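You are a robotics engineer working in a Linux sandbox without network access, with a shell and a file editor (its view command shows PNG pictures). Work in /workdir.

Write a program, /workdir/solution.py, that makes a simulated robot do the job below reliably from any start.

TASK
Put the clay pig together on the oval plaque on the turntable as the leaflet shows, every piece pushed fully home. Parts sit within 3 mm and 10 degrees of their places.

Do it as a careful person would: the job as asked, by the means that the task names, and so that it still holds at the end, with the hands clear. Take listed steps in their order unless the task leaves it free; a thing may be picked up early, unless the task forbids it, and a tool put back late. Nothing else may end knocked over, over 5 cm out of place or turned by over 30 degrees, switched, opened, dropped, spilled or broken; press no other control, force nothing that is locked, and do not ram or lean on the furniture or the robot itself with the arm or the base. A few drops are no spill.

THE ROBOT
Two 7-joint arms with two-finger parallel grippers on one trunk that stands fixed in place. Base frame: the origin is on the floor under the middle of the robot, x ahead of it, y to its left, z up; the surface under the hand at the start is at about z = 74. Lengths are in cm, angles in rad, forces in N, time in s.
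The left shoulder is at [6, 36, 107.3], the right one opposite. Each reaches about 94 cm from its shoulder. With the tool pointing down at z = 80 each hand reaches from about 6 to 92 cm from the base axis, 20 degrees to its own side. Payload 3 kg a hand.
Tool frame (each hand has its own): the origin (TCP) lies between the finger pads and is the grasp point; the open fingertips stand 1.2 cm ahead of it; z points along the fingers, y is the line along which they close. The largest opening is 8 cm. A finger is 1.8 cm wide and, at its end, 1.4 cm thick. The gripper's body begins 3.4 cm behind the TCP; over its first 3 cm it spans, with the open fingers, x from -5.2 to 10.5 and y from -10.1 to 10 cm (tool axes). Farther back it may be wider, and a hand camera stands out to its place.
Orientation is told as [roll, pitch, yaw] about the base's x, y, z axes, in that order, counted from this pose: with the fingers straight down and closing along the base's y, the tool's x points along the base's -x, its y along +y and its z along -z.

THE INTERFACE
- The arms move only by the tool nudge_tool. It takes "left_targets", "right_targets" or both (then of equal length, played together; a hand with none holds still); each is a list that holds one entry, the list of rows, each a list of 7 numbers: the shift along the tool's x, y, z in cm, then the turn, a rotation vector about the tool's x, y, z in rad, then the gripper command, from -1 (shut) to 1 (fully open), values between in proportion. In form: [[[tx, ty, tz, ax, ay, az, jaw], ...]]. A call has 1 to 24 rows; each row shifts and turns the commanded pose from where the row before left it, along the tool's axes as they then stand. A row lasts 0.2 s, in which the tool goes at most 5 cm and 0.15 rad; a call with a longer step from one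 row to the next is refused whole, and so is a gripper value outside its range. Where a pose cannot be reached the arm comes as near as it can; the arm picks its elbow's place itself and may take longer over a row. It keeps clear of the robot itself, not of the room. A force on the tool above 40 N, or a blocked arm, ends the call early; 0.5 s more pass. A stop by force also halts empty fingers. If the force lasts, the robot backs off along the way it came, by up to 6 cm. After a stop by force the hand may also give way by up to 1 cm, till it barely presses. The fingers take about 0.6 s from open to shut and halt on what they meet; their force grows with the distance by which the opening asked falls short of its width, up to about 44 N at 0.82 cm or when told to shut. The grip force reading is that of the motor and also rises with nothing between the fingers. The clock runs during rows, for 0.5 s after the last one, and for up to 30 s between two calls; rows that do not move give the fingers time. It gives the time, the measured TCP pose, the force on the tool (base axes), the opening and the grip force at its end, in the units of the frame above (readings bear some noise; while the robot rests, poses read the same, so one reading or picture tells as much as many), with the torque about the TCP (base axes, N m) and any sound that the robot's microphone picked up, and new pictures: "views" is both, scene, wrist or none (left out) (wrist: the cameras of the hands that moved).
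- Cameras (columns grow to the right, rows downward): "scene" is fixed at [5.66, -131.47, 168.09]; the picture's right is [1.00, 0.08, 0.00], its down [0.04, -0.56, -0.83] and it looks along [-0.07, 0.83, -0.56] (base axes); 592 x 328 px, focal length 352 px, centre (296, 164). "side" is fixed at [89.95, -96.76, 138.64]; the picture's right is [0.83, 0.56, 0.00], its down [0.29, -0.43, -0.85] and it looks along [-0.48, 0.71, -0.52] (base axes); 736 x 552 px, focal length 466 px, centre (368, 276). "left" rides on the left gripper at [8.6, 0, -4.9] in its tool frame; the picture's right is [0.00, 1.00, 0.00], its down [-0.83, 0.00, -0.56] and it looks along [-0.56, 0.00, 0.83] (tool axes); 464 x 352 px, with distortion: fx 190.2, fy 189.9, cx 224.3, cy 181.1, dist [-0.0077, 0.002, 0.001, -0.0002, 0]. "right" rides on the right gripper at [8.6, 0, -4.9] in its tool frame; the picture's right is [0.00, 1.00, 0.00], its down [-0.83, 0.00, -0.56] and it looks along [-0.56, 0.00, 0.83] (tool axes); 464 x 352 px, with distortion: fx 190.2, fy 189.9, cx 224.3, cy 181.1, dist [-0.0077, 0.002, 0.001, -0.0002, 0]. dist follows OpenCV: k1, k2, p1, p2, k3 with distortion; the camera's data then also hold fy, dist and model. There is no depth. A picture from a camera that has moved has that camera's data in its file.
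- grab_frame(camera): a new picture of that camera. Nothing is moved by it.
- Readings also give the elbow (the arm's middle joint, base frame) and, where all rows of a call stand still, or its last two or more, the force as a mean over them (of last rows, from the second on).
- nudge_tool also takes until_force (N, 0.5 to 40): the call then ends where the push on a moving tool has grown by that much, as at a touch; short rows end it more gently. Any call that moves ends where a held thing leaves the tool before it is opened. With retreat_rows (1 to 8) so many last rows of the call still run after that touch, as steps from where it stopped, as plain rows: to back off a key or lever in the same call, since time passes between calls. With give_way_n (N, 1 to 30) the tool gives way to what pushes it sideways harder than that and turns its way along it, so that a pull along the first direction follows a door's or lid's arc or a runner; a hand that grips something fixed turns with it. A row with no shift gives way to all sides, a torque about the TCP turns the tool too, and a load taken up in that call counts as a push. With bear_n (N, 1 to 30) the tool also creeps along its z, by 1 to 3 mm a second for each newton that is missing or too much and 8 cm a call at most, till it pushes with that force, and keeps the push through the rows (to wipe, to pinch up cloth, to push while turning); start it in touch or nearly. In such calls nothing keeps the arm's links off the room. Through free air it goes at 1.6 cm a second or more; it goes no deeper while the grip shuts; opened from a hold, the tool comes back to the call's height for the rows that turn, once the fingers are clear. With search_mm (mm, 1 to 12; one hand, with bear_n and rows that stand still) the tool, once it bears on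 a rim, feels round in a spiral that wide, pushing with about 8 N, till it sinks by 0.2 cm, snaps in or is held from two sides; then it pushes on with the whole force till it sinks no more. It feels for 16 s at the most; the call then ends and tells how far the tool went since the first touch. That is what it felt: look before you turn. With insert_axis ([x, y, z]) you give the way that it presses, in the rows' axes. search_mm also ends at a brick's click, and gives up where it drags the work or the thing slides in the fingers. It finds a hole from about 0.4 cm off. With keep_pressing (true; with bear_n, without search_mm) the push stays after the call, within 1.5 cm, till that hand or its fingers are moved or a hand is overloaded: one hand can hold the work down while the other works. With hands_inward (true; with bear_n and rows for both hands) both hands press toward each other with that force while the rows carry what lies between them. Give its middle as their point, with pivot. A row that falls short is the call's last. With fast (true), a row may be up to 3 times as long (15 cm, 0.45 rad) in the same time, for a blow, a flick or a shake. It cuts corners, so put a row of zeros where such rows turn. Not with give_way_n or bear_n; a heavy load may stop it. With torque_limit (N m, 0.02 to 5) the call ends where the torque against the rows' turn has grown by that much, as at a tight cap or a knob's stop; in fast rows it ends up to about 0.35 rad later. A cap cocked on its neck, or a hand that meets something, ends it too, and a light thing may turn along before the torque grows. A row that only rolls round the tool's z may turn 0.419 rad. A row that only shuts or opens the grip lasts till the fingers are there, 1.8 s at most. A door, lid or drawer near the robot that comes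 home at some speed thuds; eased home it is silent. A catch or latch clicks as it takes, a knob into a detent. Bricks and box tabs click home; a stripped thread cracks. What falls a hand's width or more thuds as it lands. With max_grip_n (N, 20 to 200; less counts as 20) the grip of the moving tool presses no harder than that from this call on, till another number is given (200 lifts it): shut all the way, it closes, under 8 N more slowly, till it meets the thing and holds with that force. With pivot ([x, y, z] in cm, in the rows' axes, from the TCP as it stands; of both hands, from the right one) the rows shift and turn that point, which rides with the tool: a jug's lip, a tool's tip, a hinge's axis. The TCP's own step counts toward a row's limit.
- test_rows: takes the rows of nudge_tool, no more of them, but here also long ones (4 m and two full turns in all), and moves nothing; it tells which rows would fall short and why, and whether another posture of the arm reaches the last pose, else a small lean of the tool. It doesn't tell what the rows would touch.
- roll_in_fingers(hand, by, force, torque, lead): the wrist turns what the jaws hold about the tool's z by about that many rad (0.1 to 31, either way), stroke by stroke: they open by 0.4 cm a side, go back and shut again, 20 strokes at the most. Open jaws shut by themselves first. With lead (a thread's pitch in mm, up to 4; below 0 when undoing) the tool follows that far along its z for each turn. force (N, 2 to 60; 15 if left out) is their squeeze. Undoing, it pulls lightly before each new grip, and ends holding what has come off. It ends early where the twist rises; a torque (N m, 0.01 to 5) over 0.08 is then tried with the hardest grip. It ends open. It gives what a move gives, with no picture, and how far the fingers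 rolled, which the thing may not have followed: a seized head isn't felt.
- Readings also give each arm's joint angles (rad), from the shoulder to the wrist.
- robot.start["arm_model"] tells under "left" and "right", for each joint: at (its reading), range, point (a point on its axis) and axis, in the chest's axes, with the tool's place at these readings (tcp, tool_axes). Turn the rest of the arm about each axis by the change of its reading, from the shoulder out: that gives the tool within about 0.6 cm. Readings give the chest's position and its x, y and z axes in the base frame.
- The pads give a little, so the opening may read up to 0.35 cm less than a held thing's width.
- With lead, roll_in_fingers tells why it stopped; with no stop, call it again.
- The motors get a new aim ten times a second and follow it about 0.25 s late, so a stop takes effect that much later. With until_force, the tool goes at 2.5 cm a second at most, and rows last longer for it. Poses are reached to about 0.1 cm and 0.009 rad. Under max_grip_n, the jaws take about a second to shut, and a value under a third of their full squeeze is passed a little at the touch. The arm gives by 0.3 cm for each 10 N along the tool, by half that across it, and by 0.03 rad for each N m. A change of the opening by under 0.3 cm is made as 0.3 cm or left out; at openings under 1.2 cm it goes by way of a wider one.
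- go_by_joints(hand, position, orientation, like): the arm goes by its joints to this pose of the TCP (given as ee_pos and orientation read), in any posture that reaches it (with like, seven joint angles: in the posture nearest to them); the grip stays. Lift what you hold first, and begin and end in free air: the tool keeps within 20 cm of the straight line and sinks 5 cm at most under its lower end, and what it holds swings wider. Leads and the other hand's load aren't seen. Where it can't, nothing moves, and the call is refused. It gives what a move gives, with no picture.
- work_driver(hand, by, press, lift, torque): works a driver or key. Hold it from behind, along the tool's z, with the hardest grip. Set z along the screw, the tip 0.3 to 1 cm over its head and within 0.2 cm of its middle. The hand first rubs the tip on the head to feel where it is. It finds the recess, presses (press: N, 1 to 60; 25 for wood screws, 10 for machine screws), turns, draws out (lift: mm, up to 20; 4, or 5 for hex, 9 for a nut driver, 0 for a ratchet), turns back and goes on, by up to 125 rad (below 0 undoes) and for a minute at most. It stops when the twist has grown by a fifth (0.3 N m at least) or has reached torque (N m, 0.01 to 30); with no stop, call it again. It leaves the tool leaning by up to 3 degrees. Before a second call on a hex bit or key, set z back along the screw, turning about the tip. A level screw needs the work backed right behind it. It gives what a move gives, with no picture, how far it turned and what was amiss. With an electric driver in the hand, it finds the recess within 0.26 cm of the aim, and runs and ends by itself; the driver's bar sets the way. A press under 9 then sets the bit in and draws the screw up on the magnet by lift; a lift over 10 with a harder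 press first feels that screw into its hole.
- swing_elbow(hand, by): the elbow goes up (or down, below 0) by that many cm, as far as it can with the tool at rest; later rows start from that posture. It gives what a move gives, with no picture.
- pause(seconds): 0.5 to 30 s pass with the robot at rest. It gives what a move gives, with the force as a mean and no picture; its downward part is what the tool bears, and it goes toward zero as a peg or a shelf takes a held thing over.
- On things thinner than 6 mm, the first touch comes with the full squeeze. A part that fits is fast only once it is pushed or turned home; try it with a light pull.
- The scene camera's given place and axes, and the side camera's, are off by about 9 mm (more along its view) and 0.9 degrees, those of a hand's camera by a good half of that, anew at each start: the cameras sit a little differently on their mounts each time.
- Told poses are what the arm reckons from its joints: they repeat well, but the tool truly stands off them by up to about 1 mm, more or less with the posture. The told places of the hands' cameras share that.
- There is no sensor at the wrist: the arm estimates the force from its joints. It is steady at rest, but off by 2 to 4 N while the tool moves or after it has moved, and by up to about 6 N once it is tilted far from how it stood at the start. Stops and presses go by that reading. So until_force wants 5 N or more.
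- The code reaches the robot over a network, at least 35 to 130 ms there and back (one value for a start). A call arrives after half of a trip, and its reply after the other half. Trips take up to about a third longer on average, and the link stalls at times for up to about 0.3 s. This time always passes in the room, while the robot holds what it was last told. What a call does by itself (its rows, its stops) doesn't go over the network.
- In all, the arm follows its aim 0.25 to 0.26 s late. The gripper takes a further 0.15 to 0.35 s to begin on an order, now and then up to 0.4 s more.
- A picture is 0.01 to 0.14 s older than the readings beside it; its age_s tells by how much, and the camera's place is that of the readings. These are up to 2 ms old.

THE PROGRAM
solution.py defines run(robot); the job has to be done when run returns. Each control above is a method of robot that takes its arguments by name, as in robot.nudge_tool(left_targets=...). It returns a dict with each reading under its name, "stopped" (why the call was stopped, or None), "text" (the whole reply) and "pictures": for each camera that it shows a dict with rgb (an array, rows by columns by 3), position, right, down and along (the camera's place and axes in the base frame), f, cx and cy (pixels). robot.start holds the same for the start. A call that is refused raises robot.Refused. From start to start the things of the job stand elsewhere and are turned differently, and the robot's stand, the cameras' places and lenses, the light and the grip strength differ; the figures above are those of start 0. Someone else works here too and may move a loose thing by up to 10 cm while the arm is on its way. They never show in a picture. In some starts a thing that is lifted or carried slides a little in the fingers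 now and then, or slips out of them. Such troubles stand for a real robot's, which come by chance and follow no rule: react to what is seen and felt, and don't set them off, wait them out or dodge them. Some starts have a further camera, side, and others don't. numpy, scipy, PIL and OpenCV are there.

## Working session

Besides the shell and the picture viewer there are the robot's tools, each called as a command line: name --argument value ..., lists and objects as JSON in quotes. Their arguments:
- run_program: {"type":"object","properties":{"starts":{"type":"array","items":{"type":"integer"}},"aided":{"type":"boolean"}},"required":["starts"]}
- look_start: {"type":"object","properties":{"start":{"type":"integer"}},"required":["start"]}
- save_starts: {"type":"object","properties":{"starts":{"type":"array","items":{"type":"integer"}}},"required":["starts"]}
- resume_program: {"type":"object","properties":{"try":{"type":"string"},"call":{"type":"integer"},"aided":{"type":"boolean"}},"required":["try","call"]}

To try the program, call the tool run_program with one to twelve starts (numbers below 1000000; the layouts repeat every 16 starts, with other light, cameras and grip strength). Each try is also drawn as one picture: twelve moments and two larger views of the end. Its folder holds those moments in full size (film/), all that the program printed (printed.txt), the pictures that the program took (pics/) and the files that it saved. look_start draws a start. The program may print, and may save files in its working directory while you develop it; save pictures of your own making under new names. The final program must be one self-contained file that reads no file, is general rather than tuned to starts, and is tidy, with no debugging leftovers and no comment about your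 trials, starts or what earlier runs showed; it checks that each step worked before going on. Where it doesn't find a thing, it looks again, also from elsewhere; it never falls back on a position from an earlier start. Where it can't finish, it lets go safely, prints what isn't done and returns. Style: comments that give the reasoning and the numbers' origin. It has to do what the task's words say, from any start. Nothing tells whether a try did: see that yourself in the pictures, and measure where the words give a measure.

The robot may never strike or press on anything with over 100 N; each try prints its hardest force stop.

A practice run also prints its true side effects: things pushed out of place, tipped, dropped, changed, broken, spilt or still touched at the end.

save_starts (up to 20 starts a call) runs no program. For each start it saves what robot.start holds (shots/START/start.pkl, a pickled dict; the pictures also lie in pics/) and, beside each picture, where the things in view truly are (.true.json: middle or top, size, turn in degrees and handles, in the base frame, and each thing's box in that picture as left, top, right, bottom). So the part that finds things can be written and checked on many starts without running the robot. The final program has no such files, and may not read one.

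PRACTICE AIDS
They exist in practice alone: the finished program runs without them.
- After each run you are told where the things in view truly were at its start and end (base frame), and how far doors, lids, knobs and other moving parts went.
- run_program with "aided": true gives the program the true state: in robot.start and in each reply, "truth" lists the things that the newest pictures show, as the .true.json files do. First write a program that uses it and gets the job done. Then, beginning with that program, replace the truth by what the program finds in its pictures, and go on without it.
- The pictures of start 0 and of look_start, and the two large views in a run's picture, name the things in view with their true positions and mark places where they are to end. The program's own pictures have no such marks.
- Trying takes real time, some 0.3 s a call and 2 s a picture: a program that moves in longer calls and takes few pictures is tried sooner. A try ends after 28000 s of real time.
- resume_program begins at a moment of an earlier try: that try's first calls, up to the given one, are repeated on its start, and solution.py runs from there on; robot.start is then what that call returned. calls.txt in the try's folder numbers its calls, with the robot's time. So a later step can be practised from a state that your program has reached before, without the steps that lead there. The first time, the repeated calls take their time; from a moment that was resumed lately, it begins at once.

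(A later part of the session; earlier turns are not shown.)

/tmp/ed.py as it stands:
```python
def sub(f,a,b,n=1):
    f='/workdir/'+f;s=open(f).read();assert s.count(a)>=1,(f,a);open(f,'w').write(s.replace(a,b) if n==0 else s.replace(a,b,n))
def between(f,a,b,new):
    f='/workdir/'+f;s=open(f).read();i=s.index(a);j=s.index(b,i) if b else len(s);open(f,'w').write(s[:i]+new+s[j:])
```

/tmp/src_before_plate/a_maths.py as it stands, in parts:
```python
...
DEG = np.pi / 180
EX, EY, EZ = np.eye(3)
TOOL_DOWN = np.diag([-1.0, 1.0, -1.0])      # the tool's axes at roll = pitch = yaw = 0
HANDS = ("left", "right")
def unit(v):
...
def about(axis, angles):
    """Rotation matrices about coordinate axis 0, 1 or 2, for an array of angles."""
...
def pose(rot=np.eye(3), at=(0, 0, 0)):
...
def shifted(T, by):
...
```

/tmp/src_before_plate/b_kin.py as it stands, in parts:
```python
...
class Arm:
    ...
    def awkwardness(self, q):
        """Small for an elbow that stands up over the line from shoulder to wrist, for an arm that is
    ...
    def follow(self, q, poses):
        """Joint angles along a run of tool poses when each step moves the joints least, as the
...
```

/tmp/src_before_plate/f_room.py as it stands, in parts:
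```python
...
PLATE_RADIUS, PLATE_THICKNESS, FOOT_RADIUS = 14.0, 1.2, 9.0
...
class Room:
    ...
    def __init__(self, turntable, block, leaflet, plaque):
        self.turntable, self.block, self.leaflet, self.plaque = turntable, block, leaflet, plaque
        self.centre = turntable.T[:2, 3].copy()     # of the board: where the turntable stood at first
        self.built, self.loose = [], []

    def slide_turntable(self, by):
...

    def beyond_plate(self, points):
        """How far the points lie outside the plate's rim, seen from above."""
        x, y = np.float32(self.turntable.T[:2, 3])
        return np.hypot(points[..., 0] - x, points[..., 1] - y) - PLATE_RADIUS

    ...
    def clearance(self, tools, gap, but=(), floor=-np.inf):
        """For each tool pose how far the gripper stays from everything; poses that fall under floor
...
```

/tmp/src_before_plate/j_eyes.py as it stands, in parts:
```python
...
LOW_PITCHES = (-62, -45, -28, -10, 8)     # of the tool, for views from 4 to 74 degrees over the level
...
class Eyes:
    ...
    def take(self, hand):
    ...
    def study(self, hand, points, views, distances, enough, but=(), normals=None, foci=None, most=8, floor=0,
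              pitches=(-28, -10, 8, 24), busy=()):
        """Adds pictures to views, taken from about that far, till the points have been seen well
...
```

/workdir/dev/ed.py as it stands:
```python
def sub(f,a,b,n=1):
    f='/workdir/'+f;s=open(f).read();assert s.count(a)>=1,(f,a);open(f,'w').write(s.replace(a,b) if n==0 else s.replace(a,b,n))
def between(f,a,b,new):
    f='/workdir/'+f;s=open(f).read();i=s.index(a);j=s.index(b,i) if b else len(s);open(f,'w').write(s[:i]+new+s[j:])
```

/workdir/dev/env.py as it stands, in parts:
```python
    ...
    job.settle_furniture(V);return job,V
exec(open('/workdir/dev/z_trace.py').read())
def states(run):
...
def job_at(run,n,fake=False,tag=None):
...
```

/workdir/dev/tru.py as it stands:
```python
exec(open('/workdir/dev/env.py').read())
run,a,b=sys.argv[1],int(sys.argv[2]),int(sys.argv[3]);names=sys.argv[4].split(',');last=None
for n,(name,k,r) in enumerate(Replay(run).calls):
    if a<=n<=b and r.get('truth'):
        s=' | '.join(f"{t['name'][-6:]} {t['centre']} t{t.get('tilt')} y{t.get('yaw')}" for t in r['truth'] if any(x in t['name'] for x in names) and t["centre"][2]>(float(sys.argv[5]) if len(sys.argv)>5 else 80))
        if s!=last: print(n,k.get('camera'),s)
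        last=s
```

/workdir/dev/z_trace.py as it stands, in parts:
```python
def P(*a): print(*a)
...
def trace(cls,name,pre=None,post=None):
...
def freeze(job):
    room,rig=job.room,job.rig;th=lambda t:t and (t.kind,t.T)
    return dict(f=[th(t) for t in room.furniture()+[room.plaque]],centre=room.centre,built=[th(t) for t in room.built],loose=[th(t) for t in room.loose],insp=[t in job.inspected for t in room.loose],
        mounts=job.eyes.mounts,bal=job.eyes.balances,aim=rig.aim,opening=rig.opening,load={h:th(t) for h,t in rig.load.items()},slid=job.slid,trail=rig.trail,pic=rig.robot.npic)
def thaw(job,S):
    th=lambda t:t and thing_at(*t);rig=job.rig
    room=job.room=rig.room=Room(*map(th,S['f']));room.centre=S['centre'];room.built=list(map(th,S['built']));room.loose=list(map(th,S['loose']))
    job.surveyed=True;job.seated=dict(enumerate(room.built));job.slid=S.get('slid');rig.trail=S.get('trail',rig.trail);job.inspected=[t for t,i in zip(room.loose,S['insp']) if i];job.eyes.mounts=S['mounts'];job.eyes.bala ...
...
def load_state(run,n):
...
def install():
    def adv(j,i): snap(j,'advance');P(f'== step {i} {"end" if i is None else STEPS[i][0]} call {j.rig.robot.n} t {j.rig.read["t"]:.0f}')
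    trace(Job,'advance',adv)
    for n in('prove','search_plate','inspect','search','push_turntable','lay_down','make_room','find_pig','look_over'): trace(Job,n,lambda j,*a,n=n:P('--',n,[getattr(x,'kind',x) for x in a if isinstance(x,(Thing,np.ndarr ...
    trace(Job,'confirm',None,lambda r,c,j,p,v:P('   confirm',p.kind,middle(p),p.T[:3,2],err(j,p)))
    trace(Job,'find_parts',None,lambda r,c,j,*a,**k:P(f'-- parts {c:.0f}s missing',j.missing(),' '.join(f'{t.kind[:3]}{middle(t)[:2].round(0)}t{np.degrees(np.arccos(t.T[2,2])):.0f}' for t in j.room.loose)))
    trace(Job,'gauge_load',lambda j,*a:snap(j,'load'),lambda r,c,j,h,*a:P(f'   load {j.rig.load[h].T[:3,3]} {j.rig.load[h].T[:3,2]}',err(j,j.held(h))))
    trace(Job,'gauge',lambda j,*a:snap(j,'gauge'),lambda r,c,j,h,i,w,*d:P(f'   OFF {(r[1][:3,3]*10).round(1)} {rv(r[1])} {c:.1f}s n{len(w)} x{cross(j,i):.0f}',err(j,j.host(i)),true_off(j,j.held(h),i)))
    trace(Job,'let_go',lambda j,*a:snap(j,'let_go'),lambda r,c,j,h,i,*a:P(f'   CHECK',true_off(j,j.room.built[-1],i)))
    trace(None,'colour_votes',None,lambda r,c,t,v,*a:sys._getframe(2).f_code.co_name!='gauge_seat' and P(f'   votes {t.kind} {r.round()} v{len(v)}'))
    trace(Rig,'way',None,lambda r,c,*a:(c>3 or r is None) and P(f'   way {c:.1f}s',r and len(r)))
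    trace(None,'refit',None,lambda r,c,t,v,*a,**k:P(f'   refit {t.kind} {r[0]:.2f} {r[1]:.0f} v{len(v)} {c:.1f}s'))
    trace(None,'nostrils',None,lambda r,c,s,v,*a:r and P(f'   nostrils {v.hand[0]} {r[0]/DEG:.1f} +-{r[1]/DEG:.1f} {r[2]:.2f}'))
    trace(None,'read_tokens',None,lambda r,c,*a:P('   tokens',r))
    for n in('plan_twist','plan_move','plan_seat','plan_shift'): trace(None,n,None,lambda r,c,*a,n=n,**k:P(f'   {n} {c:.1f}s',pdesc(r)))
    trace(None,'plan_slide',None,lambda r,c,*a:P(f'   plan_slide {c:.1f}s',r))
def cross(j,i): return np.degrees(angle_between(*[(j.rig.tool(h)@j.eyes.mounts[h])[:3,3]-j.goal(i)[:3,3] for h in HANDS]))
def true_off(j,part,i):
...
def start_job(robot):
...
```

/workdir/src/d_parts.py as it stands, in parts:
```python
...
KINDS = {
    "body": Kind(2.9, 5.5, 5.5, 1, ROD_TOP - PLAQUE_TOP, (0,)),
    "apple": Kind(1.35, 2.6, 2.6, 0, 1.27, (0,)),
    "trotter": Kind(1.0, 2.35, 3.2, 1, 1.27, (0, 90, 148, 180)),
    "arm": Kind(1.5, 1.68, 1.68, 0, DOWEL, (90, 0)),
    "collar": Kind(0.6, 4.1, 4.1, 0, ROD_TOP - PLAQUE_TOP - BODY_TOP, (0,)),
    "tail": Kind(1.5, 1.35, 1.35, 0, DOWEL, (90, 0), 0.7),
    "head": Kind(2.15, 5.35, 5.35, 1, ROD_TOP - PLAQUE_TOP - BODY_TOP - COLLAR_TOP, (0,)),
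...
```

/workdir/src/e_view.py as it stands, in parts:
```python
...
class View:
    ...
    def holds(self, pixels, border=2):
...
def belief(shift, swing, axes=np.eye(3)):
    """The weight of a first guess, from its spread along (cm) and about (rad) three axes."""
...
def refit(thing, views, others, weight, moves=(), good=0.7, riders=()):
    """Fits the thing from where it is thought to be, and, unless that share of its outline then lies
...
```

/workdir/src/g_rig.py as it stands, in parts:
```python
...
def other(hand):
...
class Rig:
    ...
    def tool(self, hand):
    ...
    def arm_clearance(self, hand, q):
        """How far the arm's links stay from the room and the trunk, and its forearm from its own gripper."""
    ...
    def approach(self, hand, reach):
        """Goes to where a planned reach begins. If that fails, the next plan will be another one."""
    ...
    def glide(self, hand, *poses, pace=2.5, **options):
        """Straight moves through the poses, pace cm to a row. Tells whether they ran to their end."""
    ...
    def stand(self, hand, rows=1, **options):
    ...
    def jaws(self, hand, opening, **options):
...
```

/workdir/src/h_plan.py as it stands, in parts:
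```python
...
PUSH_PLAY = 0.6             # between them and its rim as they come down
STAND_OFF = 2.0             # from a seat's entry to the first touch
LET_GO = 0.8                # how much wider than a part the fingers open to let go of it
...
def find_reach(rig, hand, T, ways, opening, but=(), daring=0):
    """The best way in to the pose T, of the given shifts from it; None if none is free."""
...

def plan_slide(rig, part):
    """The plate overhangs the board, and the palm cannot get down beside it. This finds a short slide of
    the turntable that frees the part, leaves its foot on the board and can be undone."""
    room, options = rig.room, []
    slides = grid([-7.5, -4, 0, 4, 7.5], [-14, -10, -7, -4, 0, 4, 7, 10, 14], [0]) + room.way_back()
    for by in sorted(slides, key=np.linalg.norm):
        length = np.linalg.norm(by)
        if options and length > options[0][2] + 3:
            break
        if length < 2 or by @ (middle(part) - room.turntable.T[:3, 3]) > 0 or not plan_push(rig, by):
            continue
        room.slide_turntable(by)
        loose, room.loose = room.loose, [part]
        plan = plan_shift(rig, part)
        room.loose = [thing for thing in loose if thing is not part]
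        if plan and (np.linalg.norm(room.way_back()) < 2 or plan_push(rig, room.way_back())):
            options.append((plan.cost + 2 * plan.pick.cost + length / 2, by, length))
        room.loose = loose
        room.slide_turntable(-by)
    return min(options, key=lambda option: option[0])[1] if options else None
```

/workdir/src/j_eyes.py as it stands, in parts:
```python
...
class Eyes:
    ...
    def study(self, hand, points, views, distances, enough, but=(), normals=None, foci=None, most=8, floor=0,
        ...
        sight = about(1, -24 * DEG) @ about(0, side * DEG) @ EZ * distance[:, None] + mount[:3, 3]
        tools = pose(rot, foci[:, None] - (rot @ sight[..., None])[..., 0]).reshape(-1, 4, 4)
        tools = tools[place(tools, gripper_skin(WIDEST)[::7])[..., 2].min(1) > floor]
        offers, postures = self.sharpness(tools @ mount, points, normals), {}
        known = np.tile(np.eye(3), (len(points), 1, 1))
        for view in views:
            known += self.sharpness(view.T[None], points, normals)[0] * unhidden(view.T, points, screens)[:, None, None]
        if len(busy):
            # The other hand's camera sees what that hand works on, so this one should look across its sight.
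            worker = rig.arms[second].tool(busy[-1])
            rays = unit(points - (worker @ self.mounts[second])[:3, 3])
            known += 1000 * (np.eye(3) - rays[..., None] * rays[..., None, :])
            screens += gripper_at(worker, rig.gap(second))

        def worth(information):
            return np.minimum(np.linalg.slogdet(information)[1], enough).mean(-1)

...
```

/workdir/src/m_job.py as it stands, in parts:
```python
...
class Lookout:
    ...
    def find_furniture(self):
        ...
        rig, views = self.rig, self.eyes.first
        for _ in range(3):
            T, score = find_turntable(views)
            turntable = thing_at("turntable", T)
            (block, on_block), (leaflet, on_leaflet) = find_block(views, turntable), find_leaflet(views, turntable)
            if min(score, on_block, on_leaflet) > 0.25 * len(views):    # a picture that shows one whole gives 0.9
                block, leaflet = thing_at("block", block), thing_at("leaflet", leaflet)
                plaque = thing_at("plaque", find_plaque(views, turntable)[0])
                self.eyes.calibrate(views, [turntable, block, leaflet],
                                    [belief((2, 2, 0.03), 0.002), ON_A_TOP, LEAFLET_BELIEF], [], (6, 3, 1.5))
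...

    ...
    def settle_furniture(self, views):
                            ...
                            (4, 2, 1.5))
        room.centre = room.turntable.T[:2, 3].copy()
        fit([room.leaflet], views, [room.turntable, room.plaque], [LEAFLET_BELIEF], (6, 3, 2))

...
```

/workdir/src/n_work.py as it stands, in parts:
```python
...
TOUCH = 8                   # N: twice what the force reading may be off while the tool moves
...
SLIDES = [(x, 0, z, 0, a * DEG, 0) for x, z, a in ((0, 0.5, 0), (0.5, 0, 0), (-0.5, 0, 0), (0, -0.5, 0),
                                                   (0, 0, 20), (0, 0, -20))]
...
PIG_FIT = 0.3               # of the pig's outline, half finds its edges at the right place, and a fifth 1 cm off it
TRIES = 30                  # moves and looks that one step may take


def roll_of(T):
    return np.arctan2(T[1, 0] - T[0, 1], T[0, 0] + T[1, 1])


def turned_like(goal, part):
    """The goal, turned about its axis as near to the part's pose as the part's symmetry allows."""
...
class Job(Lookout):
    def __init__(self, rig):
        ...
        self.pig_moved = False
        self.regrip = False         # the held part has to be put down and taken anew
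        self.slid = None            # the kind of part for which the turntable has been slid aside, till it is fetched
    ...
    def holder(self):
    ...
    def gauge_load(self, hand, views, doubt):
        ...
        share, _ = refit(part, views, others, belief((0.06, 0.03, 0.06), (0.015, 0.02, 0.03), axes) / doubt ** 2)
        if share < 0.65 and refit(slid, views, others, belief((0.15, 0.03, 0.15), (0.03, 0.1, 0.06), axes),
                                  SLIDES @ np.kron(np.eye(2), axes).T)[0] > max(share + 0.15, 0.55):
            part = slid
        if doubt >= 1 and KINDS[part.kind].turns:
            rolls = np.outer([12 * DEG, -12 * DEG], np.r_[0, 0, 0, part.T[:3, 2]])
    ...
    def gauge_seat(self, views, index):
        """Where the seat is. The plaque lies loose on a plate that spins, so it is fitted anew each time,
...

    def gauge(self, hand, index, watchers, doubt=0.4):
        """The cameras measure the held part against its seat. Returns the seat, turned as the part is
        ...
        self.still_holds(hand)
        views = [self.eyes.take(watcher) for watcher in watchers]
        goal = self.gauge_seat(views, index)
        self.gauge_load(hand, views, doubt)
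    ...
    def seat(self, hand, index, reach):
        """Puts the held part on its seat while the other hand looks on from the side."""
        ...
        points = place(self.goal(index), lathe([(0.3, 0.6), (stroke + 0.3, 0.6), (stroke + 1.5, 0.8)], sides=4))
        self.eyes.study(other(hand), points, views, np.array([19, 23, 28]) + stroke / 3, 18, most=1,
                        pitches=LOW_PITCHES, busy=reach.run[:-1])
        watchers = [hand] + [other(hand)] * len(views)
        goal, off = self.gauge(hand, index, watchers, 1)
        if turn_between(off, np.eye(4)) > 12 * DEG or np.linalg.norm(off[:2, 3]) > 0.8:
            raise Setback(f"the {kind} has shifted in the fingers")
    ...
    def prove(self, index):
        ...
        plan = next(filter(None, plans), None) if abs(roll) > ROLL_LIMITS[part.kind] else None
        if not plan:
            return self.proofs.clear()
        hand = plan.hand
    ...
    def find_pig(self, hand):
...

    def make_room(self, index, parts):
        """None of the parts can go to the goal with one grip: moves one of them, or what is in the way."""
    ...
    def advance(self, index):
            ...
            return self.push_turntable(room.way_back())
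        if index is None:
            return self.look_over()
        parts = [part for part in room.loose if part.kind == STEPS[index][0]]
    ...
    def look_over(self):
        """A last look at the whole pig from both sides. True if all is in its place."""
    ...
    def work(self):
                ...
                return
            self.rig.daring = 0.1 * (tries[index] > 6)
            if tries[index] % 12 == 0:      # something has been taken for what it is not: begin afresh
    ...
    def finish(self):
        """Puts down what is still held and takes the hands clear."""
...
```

```bash
cd /workdir; export OPENBLAS_NUM_THREADS=1; python3 - <<'E'
exec(open('/workdir/dev/ed.py').read())
sub('src/d_parts.py','DOWEL, (90, 0), 0.7),','DOWEL, (90, 0), 0.8),')
f='src/n_work.py'
sub(f,'''        if share < 0.65 and refit(slid, views, others, belief((0.15, 0.03, 0.15), (0.03, 0.1, 0.06), axes),
                                  SLIDES @ np.kron(np.eye(2), axes).T)[0] > max(share + 0.15, 0.55):
            part = slid
''','''        if share < 0.65:
            loosely = belief((0.15, 0.03, 0.15), (0.03, 0.1, 0.06), axes)
            better, _ = refit(slid, views, others, loosely, SLIDES @ np.kron(np.eye(2), axes).T)
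            if better > max(share + 0.15, 0.55 * KINDS[part.kind].fill):
                part, share = slid, better
        self.load_shows = share > 0.45 * KINDS[part.kind].fill
''')
sub(f,'''        self.regrip = False         #''','''        self.spins = 0              # how often the plate has been turned back
        self.load_shows = True      # the last pictures bore the held part's pose out
        self.regrip = False         #''')
sub(f,'def gauge(self, hand, index, watchers, doubt=0.4):','def gauge(self, hand, index, watchers, doubt=0.4, earlier=()):')
sub(f,'''        views = [self.eyes.take(watcher) for watcher in watchers]
        goal = self.gauge_seat(views, index)''','''        views = [self.eyes.take(watcher) for watcher in watchers] + list(earlier)
        goal = self.gauge_seat(views, index)''')
sub(f,'''        self.eyes.study(other(hand), points, views, np.array([19, 23, 28]) + stroke / 3, 18, most=1,
                        pitches=LOW_PITCHES, busy=reach.run[:-1])
        watchers = [hand] + [other(hand)] * len(views)
        goal, off = self.gauge(hand, index, watchers, 1)
''','''        for _ in range(3):
            self.eyes.study(other(hand), points, views, np.array([19, 23, 28]) + stroke / 3, 18 + 6 * len(views), most=1,
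                            pitches=LOW_PITCHES, busy=reach.run[:-1])
            watchers = [hand] + [other(hand)] * bool(views)
            goal, off = self.gauge(hand, index, watchers, 1, views[:-1])
            if self.load_shows:
                break
''')
sub('src/j_eyes.py','''            # The other hand's camera sees what that hand works on, so this one should look across its sight.
            worker = rig.arms[second].tool(busy[-1])
            rays = unit(points - (worker @ self.mounts[second])[:3, 3])
''','''            # The other hand's camera sees what that hand works on, so this one should look across its sight;
            # a further look should go across the last one.
            worker = rig.arms[second].tool(busy[-1])
            rays = unit(points - (views[-1].T if views else worker @ self.mounts[second])[:3, 3])
''')
# spin back
sub('src/f_room.py','''        self.built, self.loose = [], []
''','''        self.facing = plaque.T[:3, :3]              # and how the plaque then lay
        self.built, self.loose = [], []
''')
sub('src/f_room.py','''    def beyond_plate(self''','''    def turn_back(self):
        """The angle from how the plaque lies to how it lay at first."""
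        return roll_of(self.plaque.T[:3, :3].T @ self.facing)

    def beyond_plate(self''')
sub('src/m_job.py','room.centre = room.turntable.T[:2, 3].copy()','room.centre, room.facing = room.turntable.T[:2, 3].copy(), room.plaque.T[:3, :3]')
sub(f,'''def roll_of(T):
    return np.arctan2(T[1, 0] - T[0, 1], T[0, 0] + T[1, 1])


''','')
sub('src/h_plan.py','''def plan_slide(rig, part):''','''def plan_spin(rig, angle):
    """A fingertip's way on the plate, just inside its rim and with the camera outward, that turns the plate
    by that angle: the hand, its reach and the poses on the arc. None if there is none."""
    room, spins = rig.room, []
    for hand, azimuth in itertools.product(HANDS, np.arange(90, 271, 22.5) * DEG):
        turns = about(2, azimuth + np.linspace(0, angle, int(abs(angle) / 0.1) + 2))
        tools = pose(turns @ about(2, np.pi) @ TOOL_DOWN, room.turntable.T[:3, 3] + turns @ (PLATE_RADIUS - 2, 0, 1.6))
        reach = find_reach(rig, hand, tools[0], [4 * EZ], SPIN_OPENING)
        run = reach and rig.arms[hand].follow(reach.run[-1], tools)
        if (run is not None and rig.arm_clearance(hand, run).min() > 0.2
                and room.clearance(tools, SPIN_OPENING, room.built).min() > 0.2):
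            spins.append((reach.cost + rig.arms[hand].awkwardness(run).max(), hand, reach, tools))
    return min(spins, key=lambda spin: spin[0])[1:] if spins else None


def plan_slide(rig, part):''')
sub('src/h_plan.py','''STAND_OFF = 2.0 ''','''SPIN_OPENING = 1.5          # of the fingers that turn the plate by its top
STAND_OFF = 2.0 ''')
sub(f,'''    def make_room(self, index, parts):''','''    def spin_back(self, least):
        """Turns the plate back if it has spun by more than that under the pushes. Tells whether it did."""
        rig, angle = self.rig, self.room.turn_back()
        plan = abs(angle) > least and self.spins < 6 and plan_spin(rig, angle)
        if not plan:
            return False
        (hand, reach, arc), self.spins = plan, self.spins + 1
        rig.jaws(hand, SPIN_OPENING)
        rig.approach(hand, reach)
        self.pig_moved = True
        if rig.glide(hand, reach.T, pace=1, until_force=TOUCH) and rig.stand(hand, 3, bear_n=TOUCH):
            rig.aim[hand] = reach.T     # rows are steps, so those along the arc keep the press
            rig.glide(hand, *arc[1:], pace=0.7, bear_n=TOUCH)
        rig.glide(hand, shifted(rig.aim[hand], 4 * EZ))
        self.find_pig(hand)
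        return True

    def make_room(self, index, parts):''')
sub(f,'''        if not plan:
            loose, room.loose = room.loose, parts[:1]''','''        if plan and np.isinf(plan.seat.onward):     # no way of lying would do: it is tight at the seat
            if self.spin_back(4 * DEG):
                return None
            if not rig.daring:
                self.tries[index] = CAREFUL_TRIES
                return None
        if not plan:
            loose, room.loose = room.loose, parts[:1]''')
sub(f,'''TRIES = 30                  # moves and looks that one step may take
''','''TRIES = 30                  # moves and looks that one step may take
CAREFUL_TRIES = 6           # after so many the hand may pass 1 mm nearer to the pig
''')
sub(f,'(tries[index] > 6)','(tries[index] > CAREFUL_TRIES)')
sub(f,'''        if index is None:
            return self.look_over()''','''        if self.spin_back(20 * DEG):
            return None
        if index is None:
            return self.look_over()''')
E
cat src/a_maths.py | sed -n 1,104p | grep -n "def " ; cat dev/e11.py dev/e12.py
```

```text
23:def unit(v):
28:def grid(*axes):
33:def turn(vector):
37:def turn_vector(matrix):
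41:def about(axis, angles):
53:def pose(rot=np.eye(3), at=(0, 0, 0)):
60:def inverse(T):
65:def place(T, points):
73:def shifted(T, by):
79:def frame_from(z, x_near):
86:def angle_between(a, b):
90:def turn_between(A, B):
94:def wrap(angle):
98:def blend(A, B, shares):
def run(robot):
    import traceback
    job=start_job(robot)
    try: job.work()
    except Exception: P(traceback.format_exc())
    try: job.finish()
    except Exception: P(traceback.format_exc())
    P('FINAL',' | '.join(f'{p.kind} '+true_off(job,p,i)[5:] for i,p in job.seated.items()))
    P('END',len(job.room.built),job.rig.read['t'],time.process_time())
def run(robot):
    job=start_job(robot);thaw(job,load_state('018_start1',680));rig=job.rig;h='right'
    def show(tag):
        job.eyes.take('left');job.eyes.take(h)
        P(tag,[(t['name'][-5:],t['centre'],t['tilt']) for t in rig.robot.truth if t['name'][-4:] in(' hat','head','body')])
    show('home')
    a=rig.aim[h]
    rig.glide(h,shifted(a,-0.6*EZ),pace=0.1);rig.stand(h,3);show('pushed')
    rig.glide(h,shifted(a,0.6*EZ),pace=0.1);rig.stand(h,3);show('pulled')
    rig.glide(h,a,pace=0.1);show('back')
    rig.jaws(h,3.5);rig.glide(h,shifted(a,2.9*EZ));rig.jaws(h,0);show('over')
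    for dz in (2.3,2.0,1.7,1.4,1.1):
        rig.glide(h,shifted(a,dz*EZ),pace=0.1);rig.stand(h,3)
        if rig.force(h)[2]>28: break
    show('pressed')
    rig.glide(h,shifted(a,2.9*EZ));rig.jaws(h,3.5);rig.glide(h,a);rig.jaws(h,0);show('regrip')
    rig.glide(h,shifted(a,0.6*EZ),pace=0.1);rig.stand(h,3);show('pulled')
    rig.glide(h,a,pace=0.1);rig.jaws(h,3.5)
```

```bash
cd /workdir; export OPENBLAS_NUM_THREADS=1; python3 - <<'E'
exec(open('/workdir/dev/ed.py').read())
sub('src/a_maths.py','''def wrap(angle):''','''def roll_of(T):
    """The turn about z that a pose or a set of axes holds."""
    return np.arctan2(T[1, 0] - T[0, 1], T[0, 0] + T[1, 1])


def wrap(angle):''')
sub('dev/z_trace.py',"slid=job.slid,","slid=job.slid,facing=room.facing,")
sub('dev/z_trace.py',"room.centre=S['centre'];","room.centre=S['centre'];room.facing=S.get('facing',about(2,-np.pi/2));")
sub('dev/z_trace.py',"    trace(None,'plan_slide'","    trace(None,'plan_spin',lambda rig,a:P(f'-- SPIN {a/DEG:.0f}'))\n    trace(None,'plan_slide'")
E
cat > dev/e14.py <<'E'
RESUME=('025_start78',626)
def run(robot):
    import traceback
    job=start_job(robot);thaw(job,load_state(*RESUME));job.find_furniture=lambda:None
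    try: job.work()
    except Exception: P(traceback.format_exc())
    try: job.finish()
    except Exception: P(traceback.format_exc())
    P('FINAL',' | '.join(f'{p.kind} '+true_off(job,p,i)[5:] for i,p in job.seated.items()))
    P('END',len(job.room.built),job.rig.read['t'],time.process_time())
E
cat > /tmp/t.py <<'E'
exec(open('/workdir/dev/env.py').read())
job=job_at('025_start78',626,True,'advance');P(job.room.turn_back()/DEG,job.holder())
for a in (job.room.turn_back(),.7,-.7,-1.2):
    c=time.time();r=plan_spin(job.rig,a);P(time.time()-c,r and (r[0],r[1].T[:3,3],r[1].cost,r[2][-1,:3,3]))
E
python3 /tmp/t.py; sed -n 620,630p runs/025_start78/calls.txt | cut -c1-100; ./build_x e14
```

```text
-19.330563692517753 None
0.2779114246368408 ('left', array([65.11, 12.06, 82.47]), np.float64(0.4373494099773389), array([69.09, 11.39, 82.47]))
0.2988619804382324 ('right', array([ 65.11, -11.94,  82.47]), np.float64(0.4381115334265825), array([72.84, -9.11, 82.47]))
0.29482340812683105 ('left', array([65.11, 12.06, 82.47]), np.float64(0.4373494099773389), array([72.84,  9.24, 82.47]))
0.3554856777191162 ('left', array([56.63,  8.55, 82.47]), np.float64(0.47307139683230676), array([69.95, 11.05, 82.47]))
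620 873.0 s go_by_joints
621 876.5 s go_by_joints
622 878.2 s go_by_joints
623 878.3 s grab_frame
624 881.1 s nudge_tool
625 882.3 s nudge_tool
626 883.6 s nudge_tool
627 885.2 s go_by_joints
628 885.3 s grab_frame
629 886.2 s go_by_joints
630 886.3 s grab_frame
```

```bash
cd /workdir; sed -i "s/626/752/" dev/e14.py; ./build_x e14
```

```text
(no output)
```

resume_program --try "025_start78" --call 752 --aided true

```text
start 78: the program ran to its end; ended at 1311 s after 143 calls; force stops 0; side effects: none; picture: runs/026_start78/film.png
truly, at the start (base frame, cm): clay arm middle [52.1, -28.1, 75.7], turned -114.0 degrees; clay arm middle [74.4, -29.4, 75.7], turned 154.0 degrees; curly clay tail middle [79.6, -32.9, 75.6], turned -29.0 degrees; clay pig body middle [72.1, 23.0, 77.6], turned -90.0 degrees; clay collar middle [49.8, 22.3, 75.4], turned -115.0 degrees; clay snout middle [50.1, -35.0, 76.2], turned -1.0 degrees; pointed clay hat middle [52.2, -19.0, 75.8], turned -103.0 degrees; clay ear middle [80.7, -6.2, 75.5], turned -79.0 degrees; clay ear middle [52.9, -23.8, 75.5], turned 71.0 degrees; clay pig head middle [72.1, 34.0, 77.2], turned -90.0 degrees; clay trotter middle [64.6, 27.7, 75.9], turned 49.0 degrees; clay trotter middle [58.9, 24.5, 75.9], turned 144.0 degrees; clay apple middle [62.8, 37.2, 76.1], turned 14.0 degrees; dowel block middle [64.1, -28.0, 75.8], turned -90.0 degrees; oval clay plaque middle [65.1, 0.0, 85.9], turned -90.0 degrees; figure turntable plate middle [65.1, 0.0, 80.3], turned to 0.0 degrees (shut 0.0, open 360.0)
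truly, at the end (base frame, cm): clay arm middle [63.8, -1.6, 86.1], turned -45.0 degrees; clay arm middle [64.2, 3.1, 86.1], turned -143.0 degrees; curly clay tail middle [69.3, 0.4, 84.4], turned 97.0 degrees; clay pig body middle [66.2, 0.6, 85.0], turned -94.0 degrees; clay collar middle [66.2, 0.6, 88.3], turned -123.0 degrees; clay snout middle [63.6, 0.9, 91.0], turned -97.0 degrees; pointed clay hat middle [66.2, 0.6, 94.4], turned 42.0 degrees; clay ear middle [66.5, 3.2, 93.0], turned 83.0 degrees; clay ear middle [65.9, -2.1, 93.0], turned 83.0 degrees; clay pig head middle [66.2, 0.6, 91.2], turned -97.0 degrees; clay trotter middle [61.6, 3.4, 83.3], turned -95.0 degrees; clay trotter middle [61.2, -1.7, 83.3], turned -94.0 degrees; clay apple middle [64.6, -5.0, 83.5], turned 33.0 degrees; dowel block middle [64.1, -28.0, 75.8], turned -90.0 degrees
truly, parts that move: figure turntable plate turns from 0 (shut) to 360 (open) degrees: 0 at the start, -6.7 to 43.1 on the way, -6.7 at the end
```

```bash
cd /workdir; ./lg 026_start78 | sed -E 's/( mo:-)+/ mo-/g' | cut -c1-600; ./lg 026_start78 0 14 -v | cut -c1-200 | head -24; python3 dev/tru.py 026_start78 0 20 plaque,plate 70
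```

```text
ear@2: SPIN find @17 mo- make sh:- sh:- sh:- sh:r7.2 sh:- sh:- sh:r5.4 sh:- sh:r5.4 sl:0] push find @31 mo:r11.8 @38 se:c2.1 x95***** v0/0 v40/0 ok [-3 0 0] 8d
hat@72: push find @87 insp mo:l13.8 mo:r13.9 mo:r13.6 mo:r13.6 mo:l12.8 mo:r13.6 mo:r13.6 mo:l14.0 mo:r13.7 mo:r13.8 mo:l13.3 mo:r14.2 mo:r15.0 mo- mo:l14.0 mo:l14.7 sh:r2.2 @103 se:c0.9 x112**** v203/4 ok [0 0 0] 0d
end@126: look_
FINAL body | apple | trotter | trotter | arm [1 -2 1] 8d | arm [-1 -2 0] 8d | collar | tail [0 1 0] 6d | head | snout [0 -2 1] 9d | ear [3 0 0] 8d | ear [-2 0 0] 8d | hat [0 0 0] 0d <END 13 1310.7 77.806761891>
== step 11 ear call 2 t 1044
-- SPIN -41
#3 1045.5 l nudge 1r [0 0 0] j1.5 -> [38.01, 32.99, 107.94] F[0.1, 0.78, 1.61] M[0.1, -0.16, 0.12] g1.55/0.1
#4 1047.6 r go_by -> [54.38, -14.2, 107.96] F[0.9, 0.7, 0.6] M[-0.06, 0.19, 0.1] g2.75/0.0
#5 1049.6 r go_by -> [37.98, -33.01, 108.0] F[0.9, 0.7, -1.9] M[0.08, 0.21, 0.06] g2.75/0.0
#6 1052.6 l go_by -> [65.14, 12.07, 86.43] F[-1.7, 1.0, 2.5] M[0.05, -0.15, 0.04] g1.55/0.1
#7 1054.8 l nudge 5r [0 0 4] j1.5 {'until_force': 8} -> [65.12, 12.07, 82.44] F[-0.3, 0.8, 3.1] M[0.07, -0.13, 0.06] g1.55/0.1
#8 1056.0 l nudge 3r [0 0 0] j1.5 {'bear_n': 8} -> [65.16, 12.07, 82.15] F[-0.03, 1.24, 4.04] M[0.06, -0.18, 0.0] g1.55/0.4
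#9 1059.7 l nudge 16r [-0.2 8.68 0] j1.5 {'bear_n': 8} -> [73.1, 8.99, 82.15] F[-1.5, 0.6, 8.0] M[-0.18, 0.0, -0.06] g1.55/0.3
#10 1060.7 l nudge 2r [0 0 -4] j1.5 -> [73.06, 9.13, 85.71] F[-0.7, 0.9, 0.6] M[-0.08, -0.16, -0.07] g1.55/0.0
-- find_pig ['left']
#11 1063.3 l go_by -> [73.02, 9.2, 97.64] F[-1.0, 1.2, 0.8] M[0.09, -0.06, 0.11] g1.55/0.1
#12 1064.9 l go_by -> [61.97, -4.48, 102.64] F[0.5, 0.1, 0.7] M[0.05, 0.02, -0.05] g1.55/0.0
#14 1067.6 l go_by -> [65.38, 13.71, 99.31] F[-0.6, 1.7, 2.2] M[0.05, -0.17, 0.09] g1.55/0.1

0 None plaque [64.7, 0.6, 85.9] t0 y-48.0 |  plate [65.1, 0.1, 80.3] tNone yNone
5 None 
6 None plaque [64.7, 0.6, 85.9] t0 y-48.0 |  plate [65.1, 0.1, 80.3] tNone yNone
9 None plaque [65.1, 0.7, 85.9] t0 y-90.0 |  plate [65.1, 0.1, 80.3] tNone yNone
19 None 
```

```bash
cd /workdir; ./build_x e11; cp -r src bak/src_027
```

```text
(no output)
```

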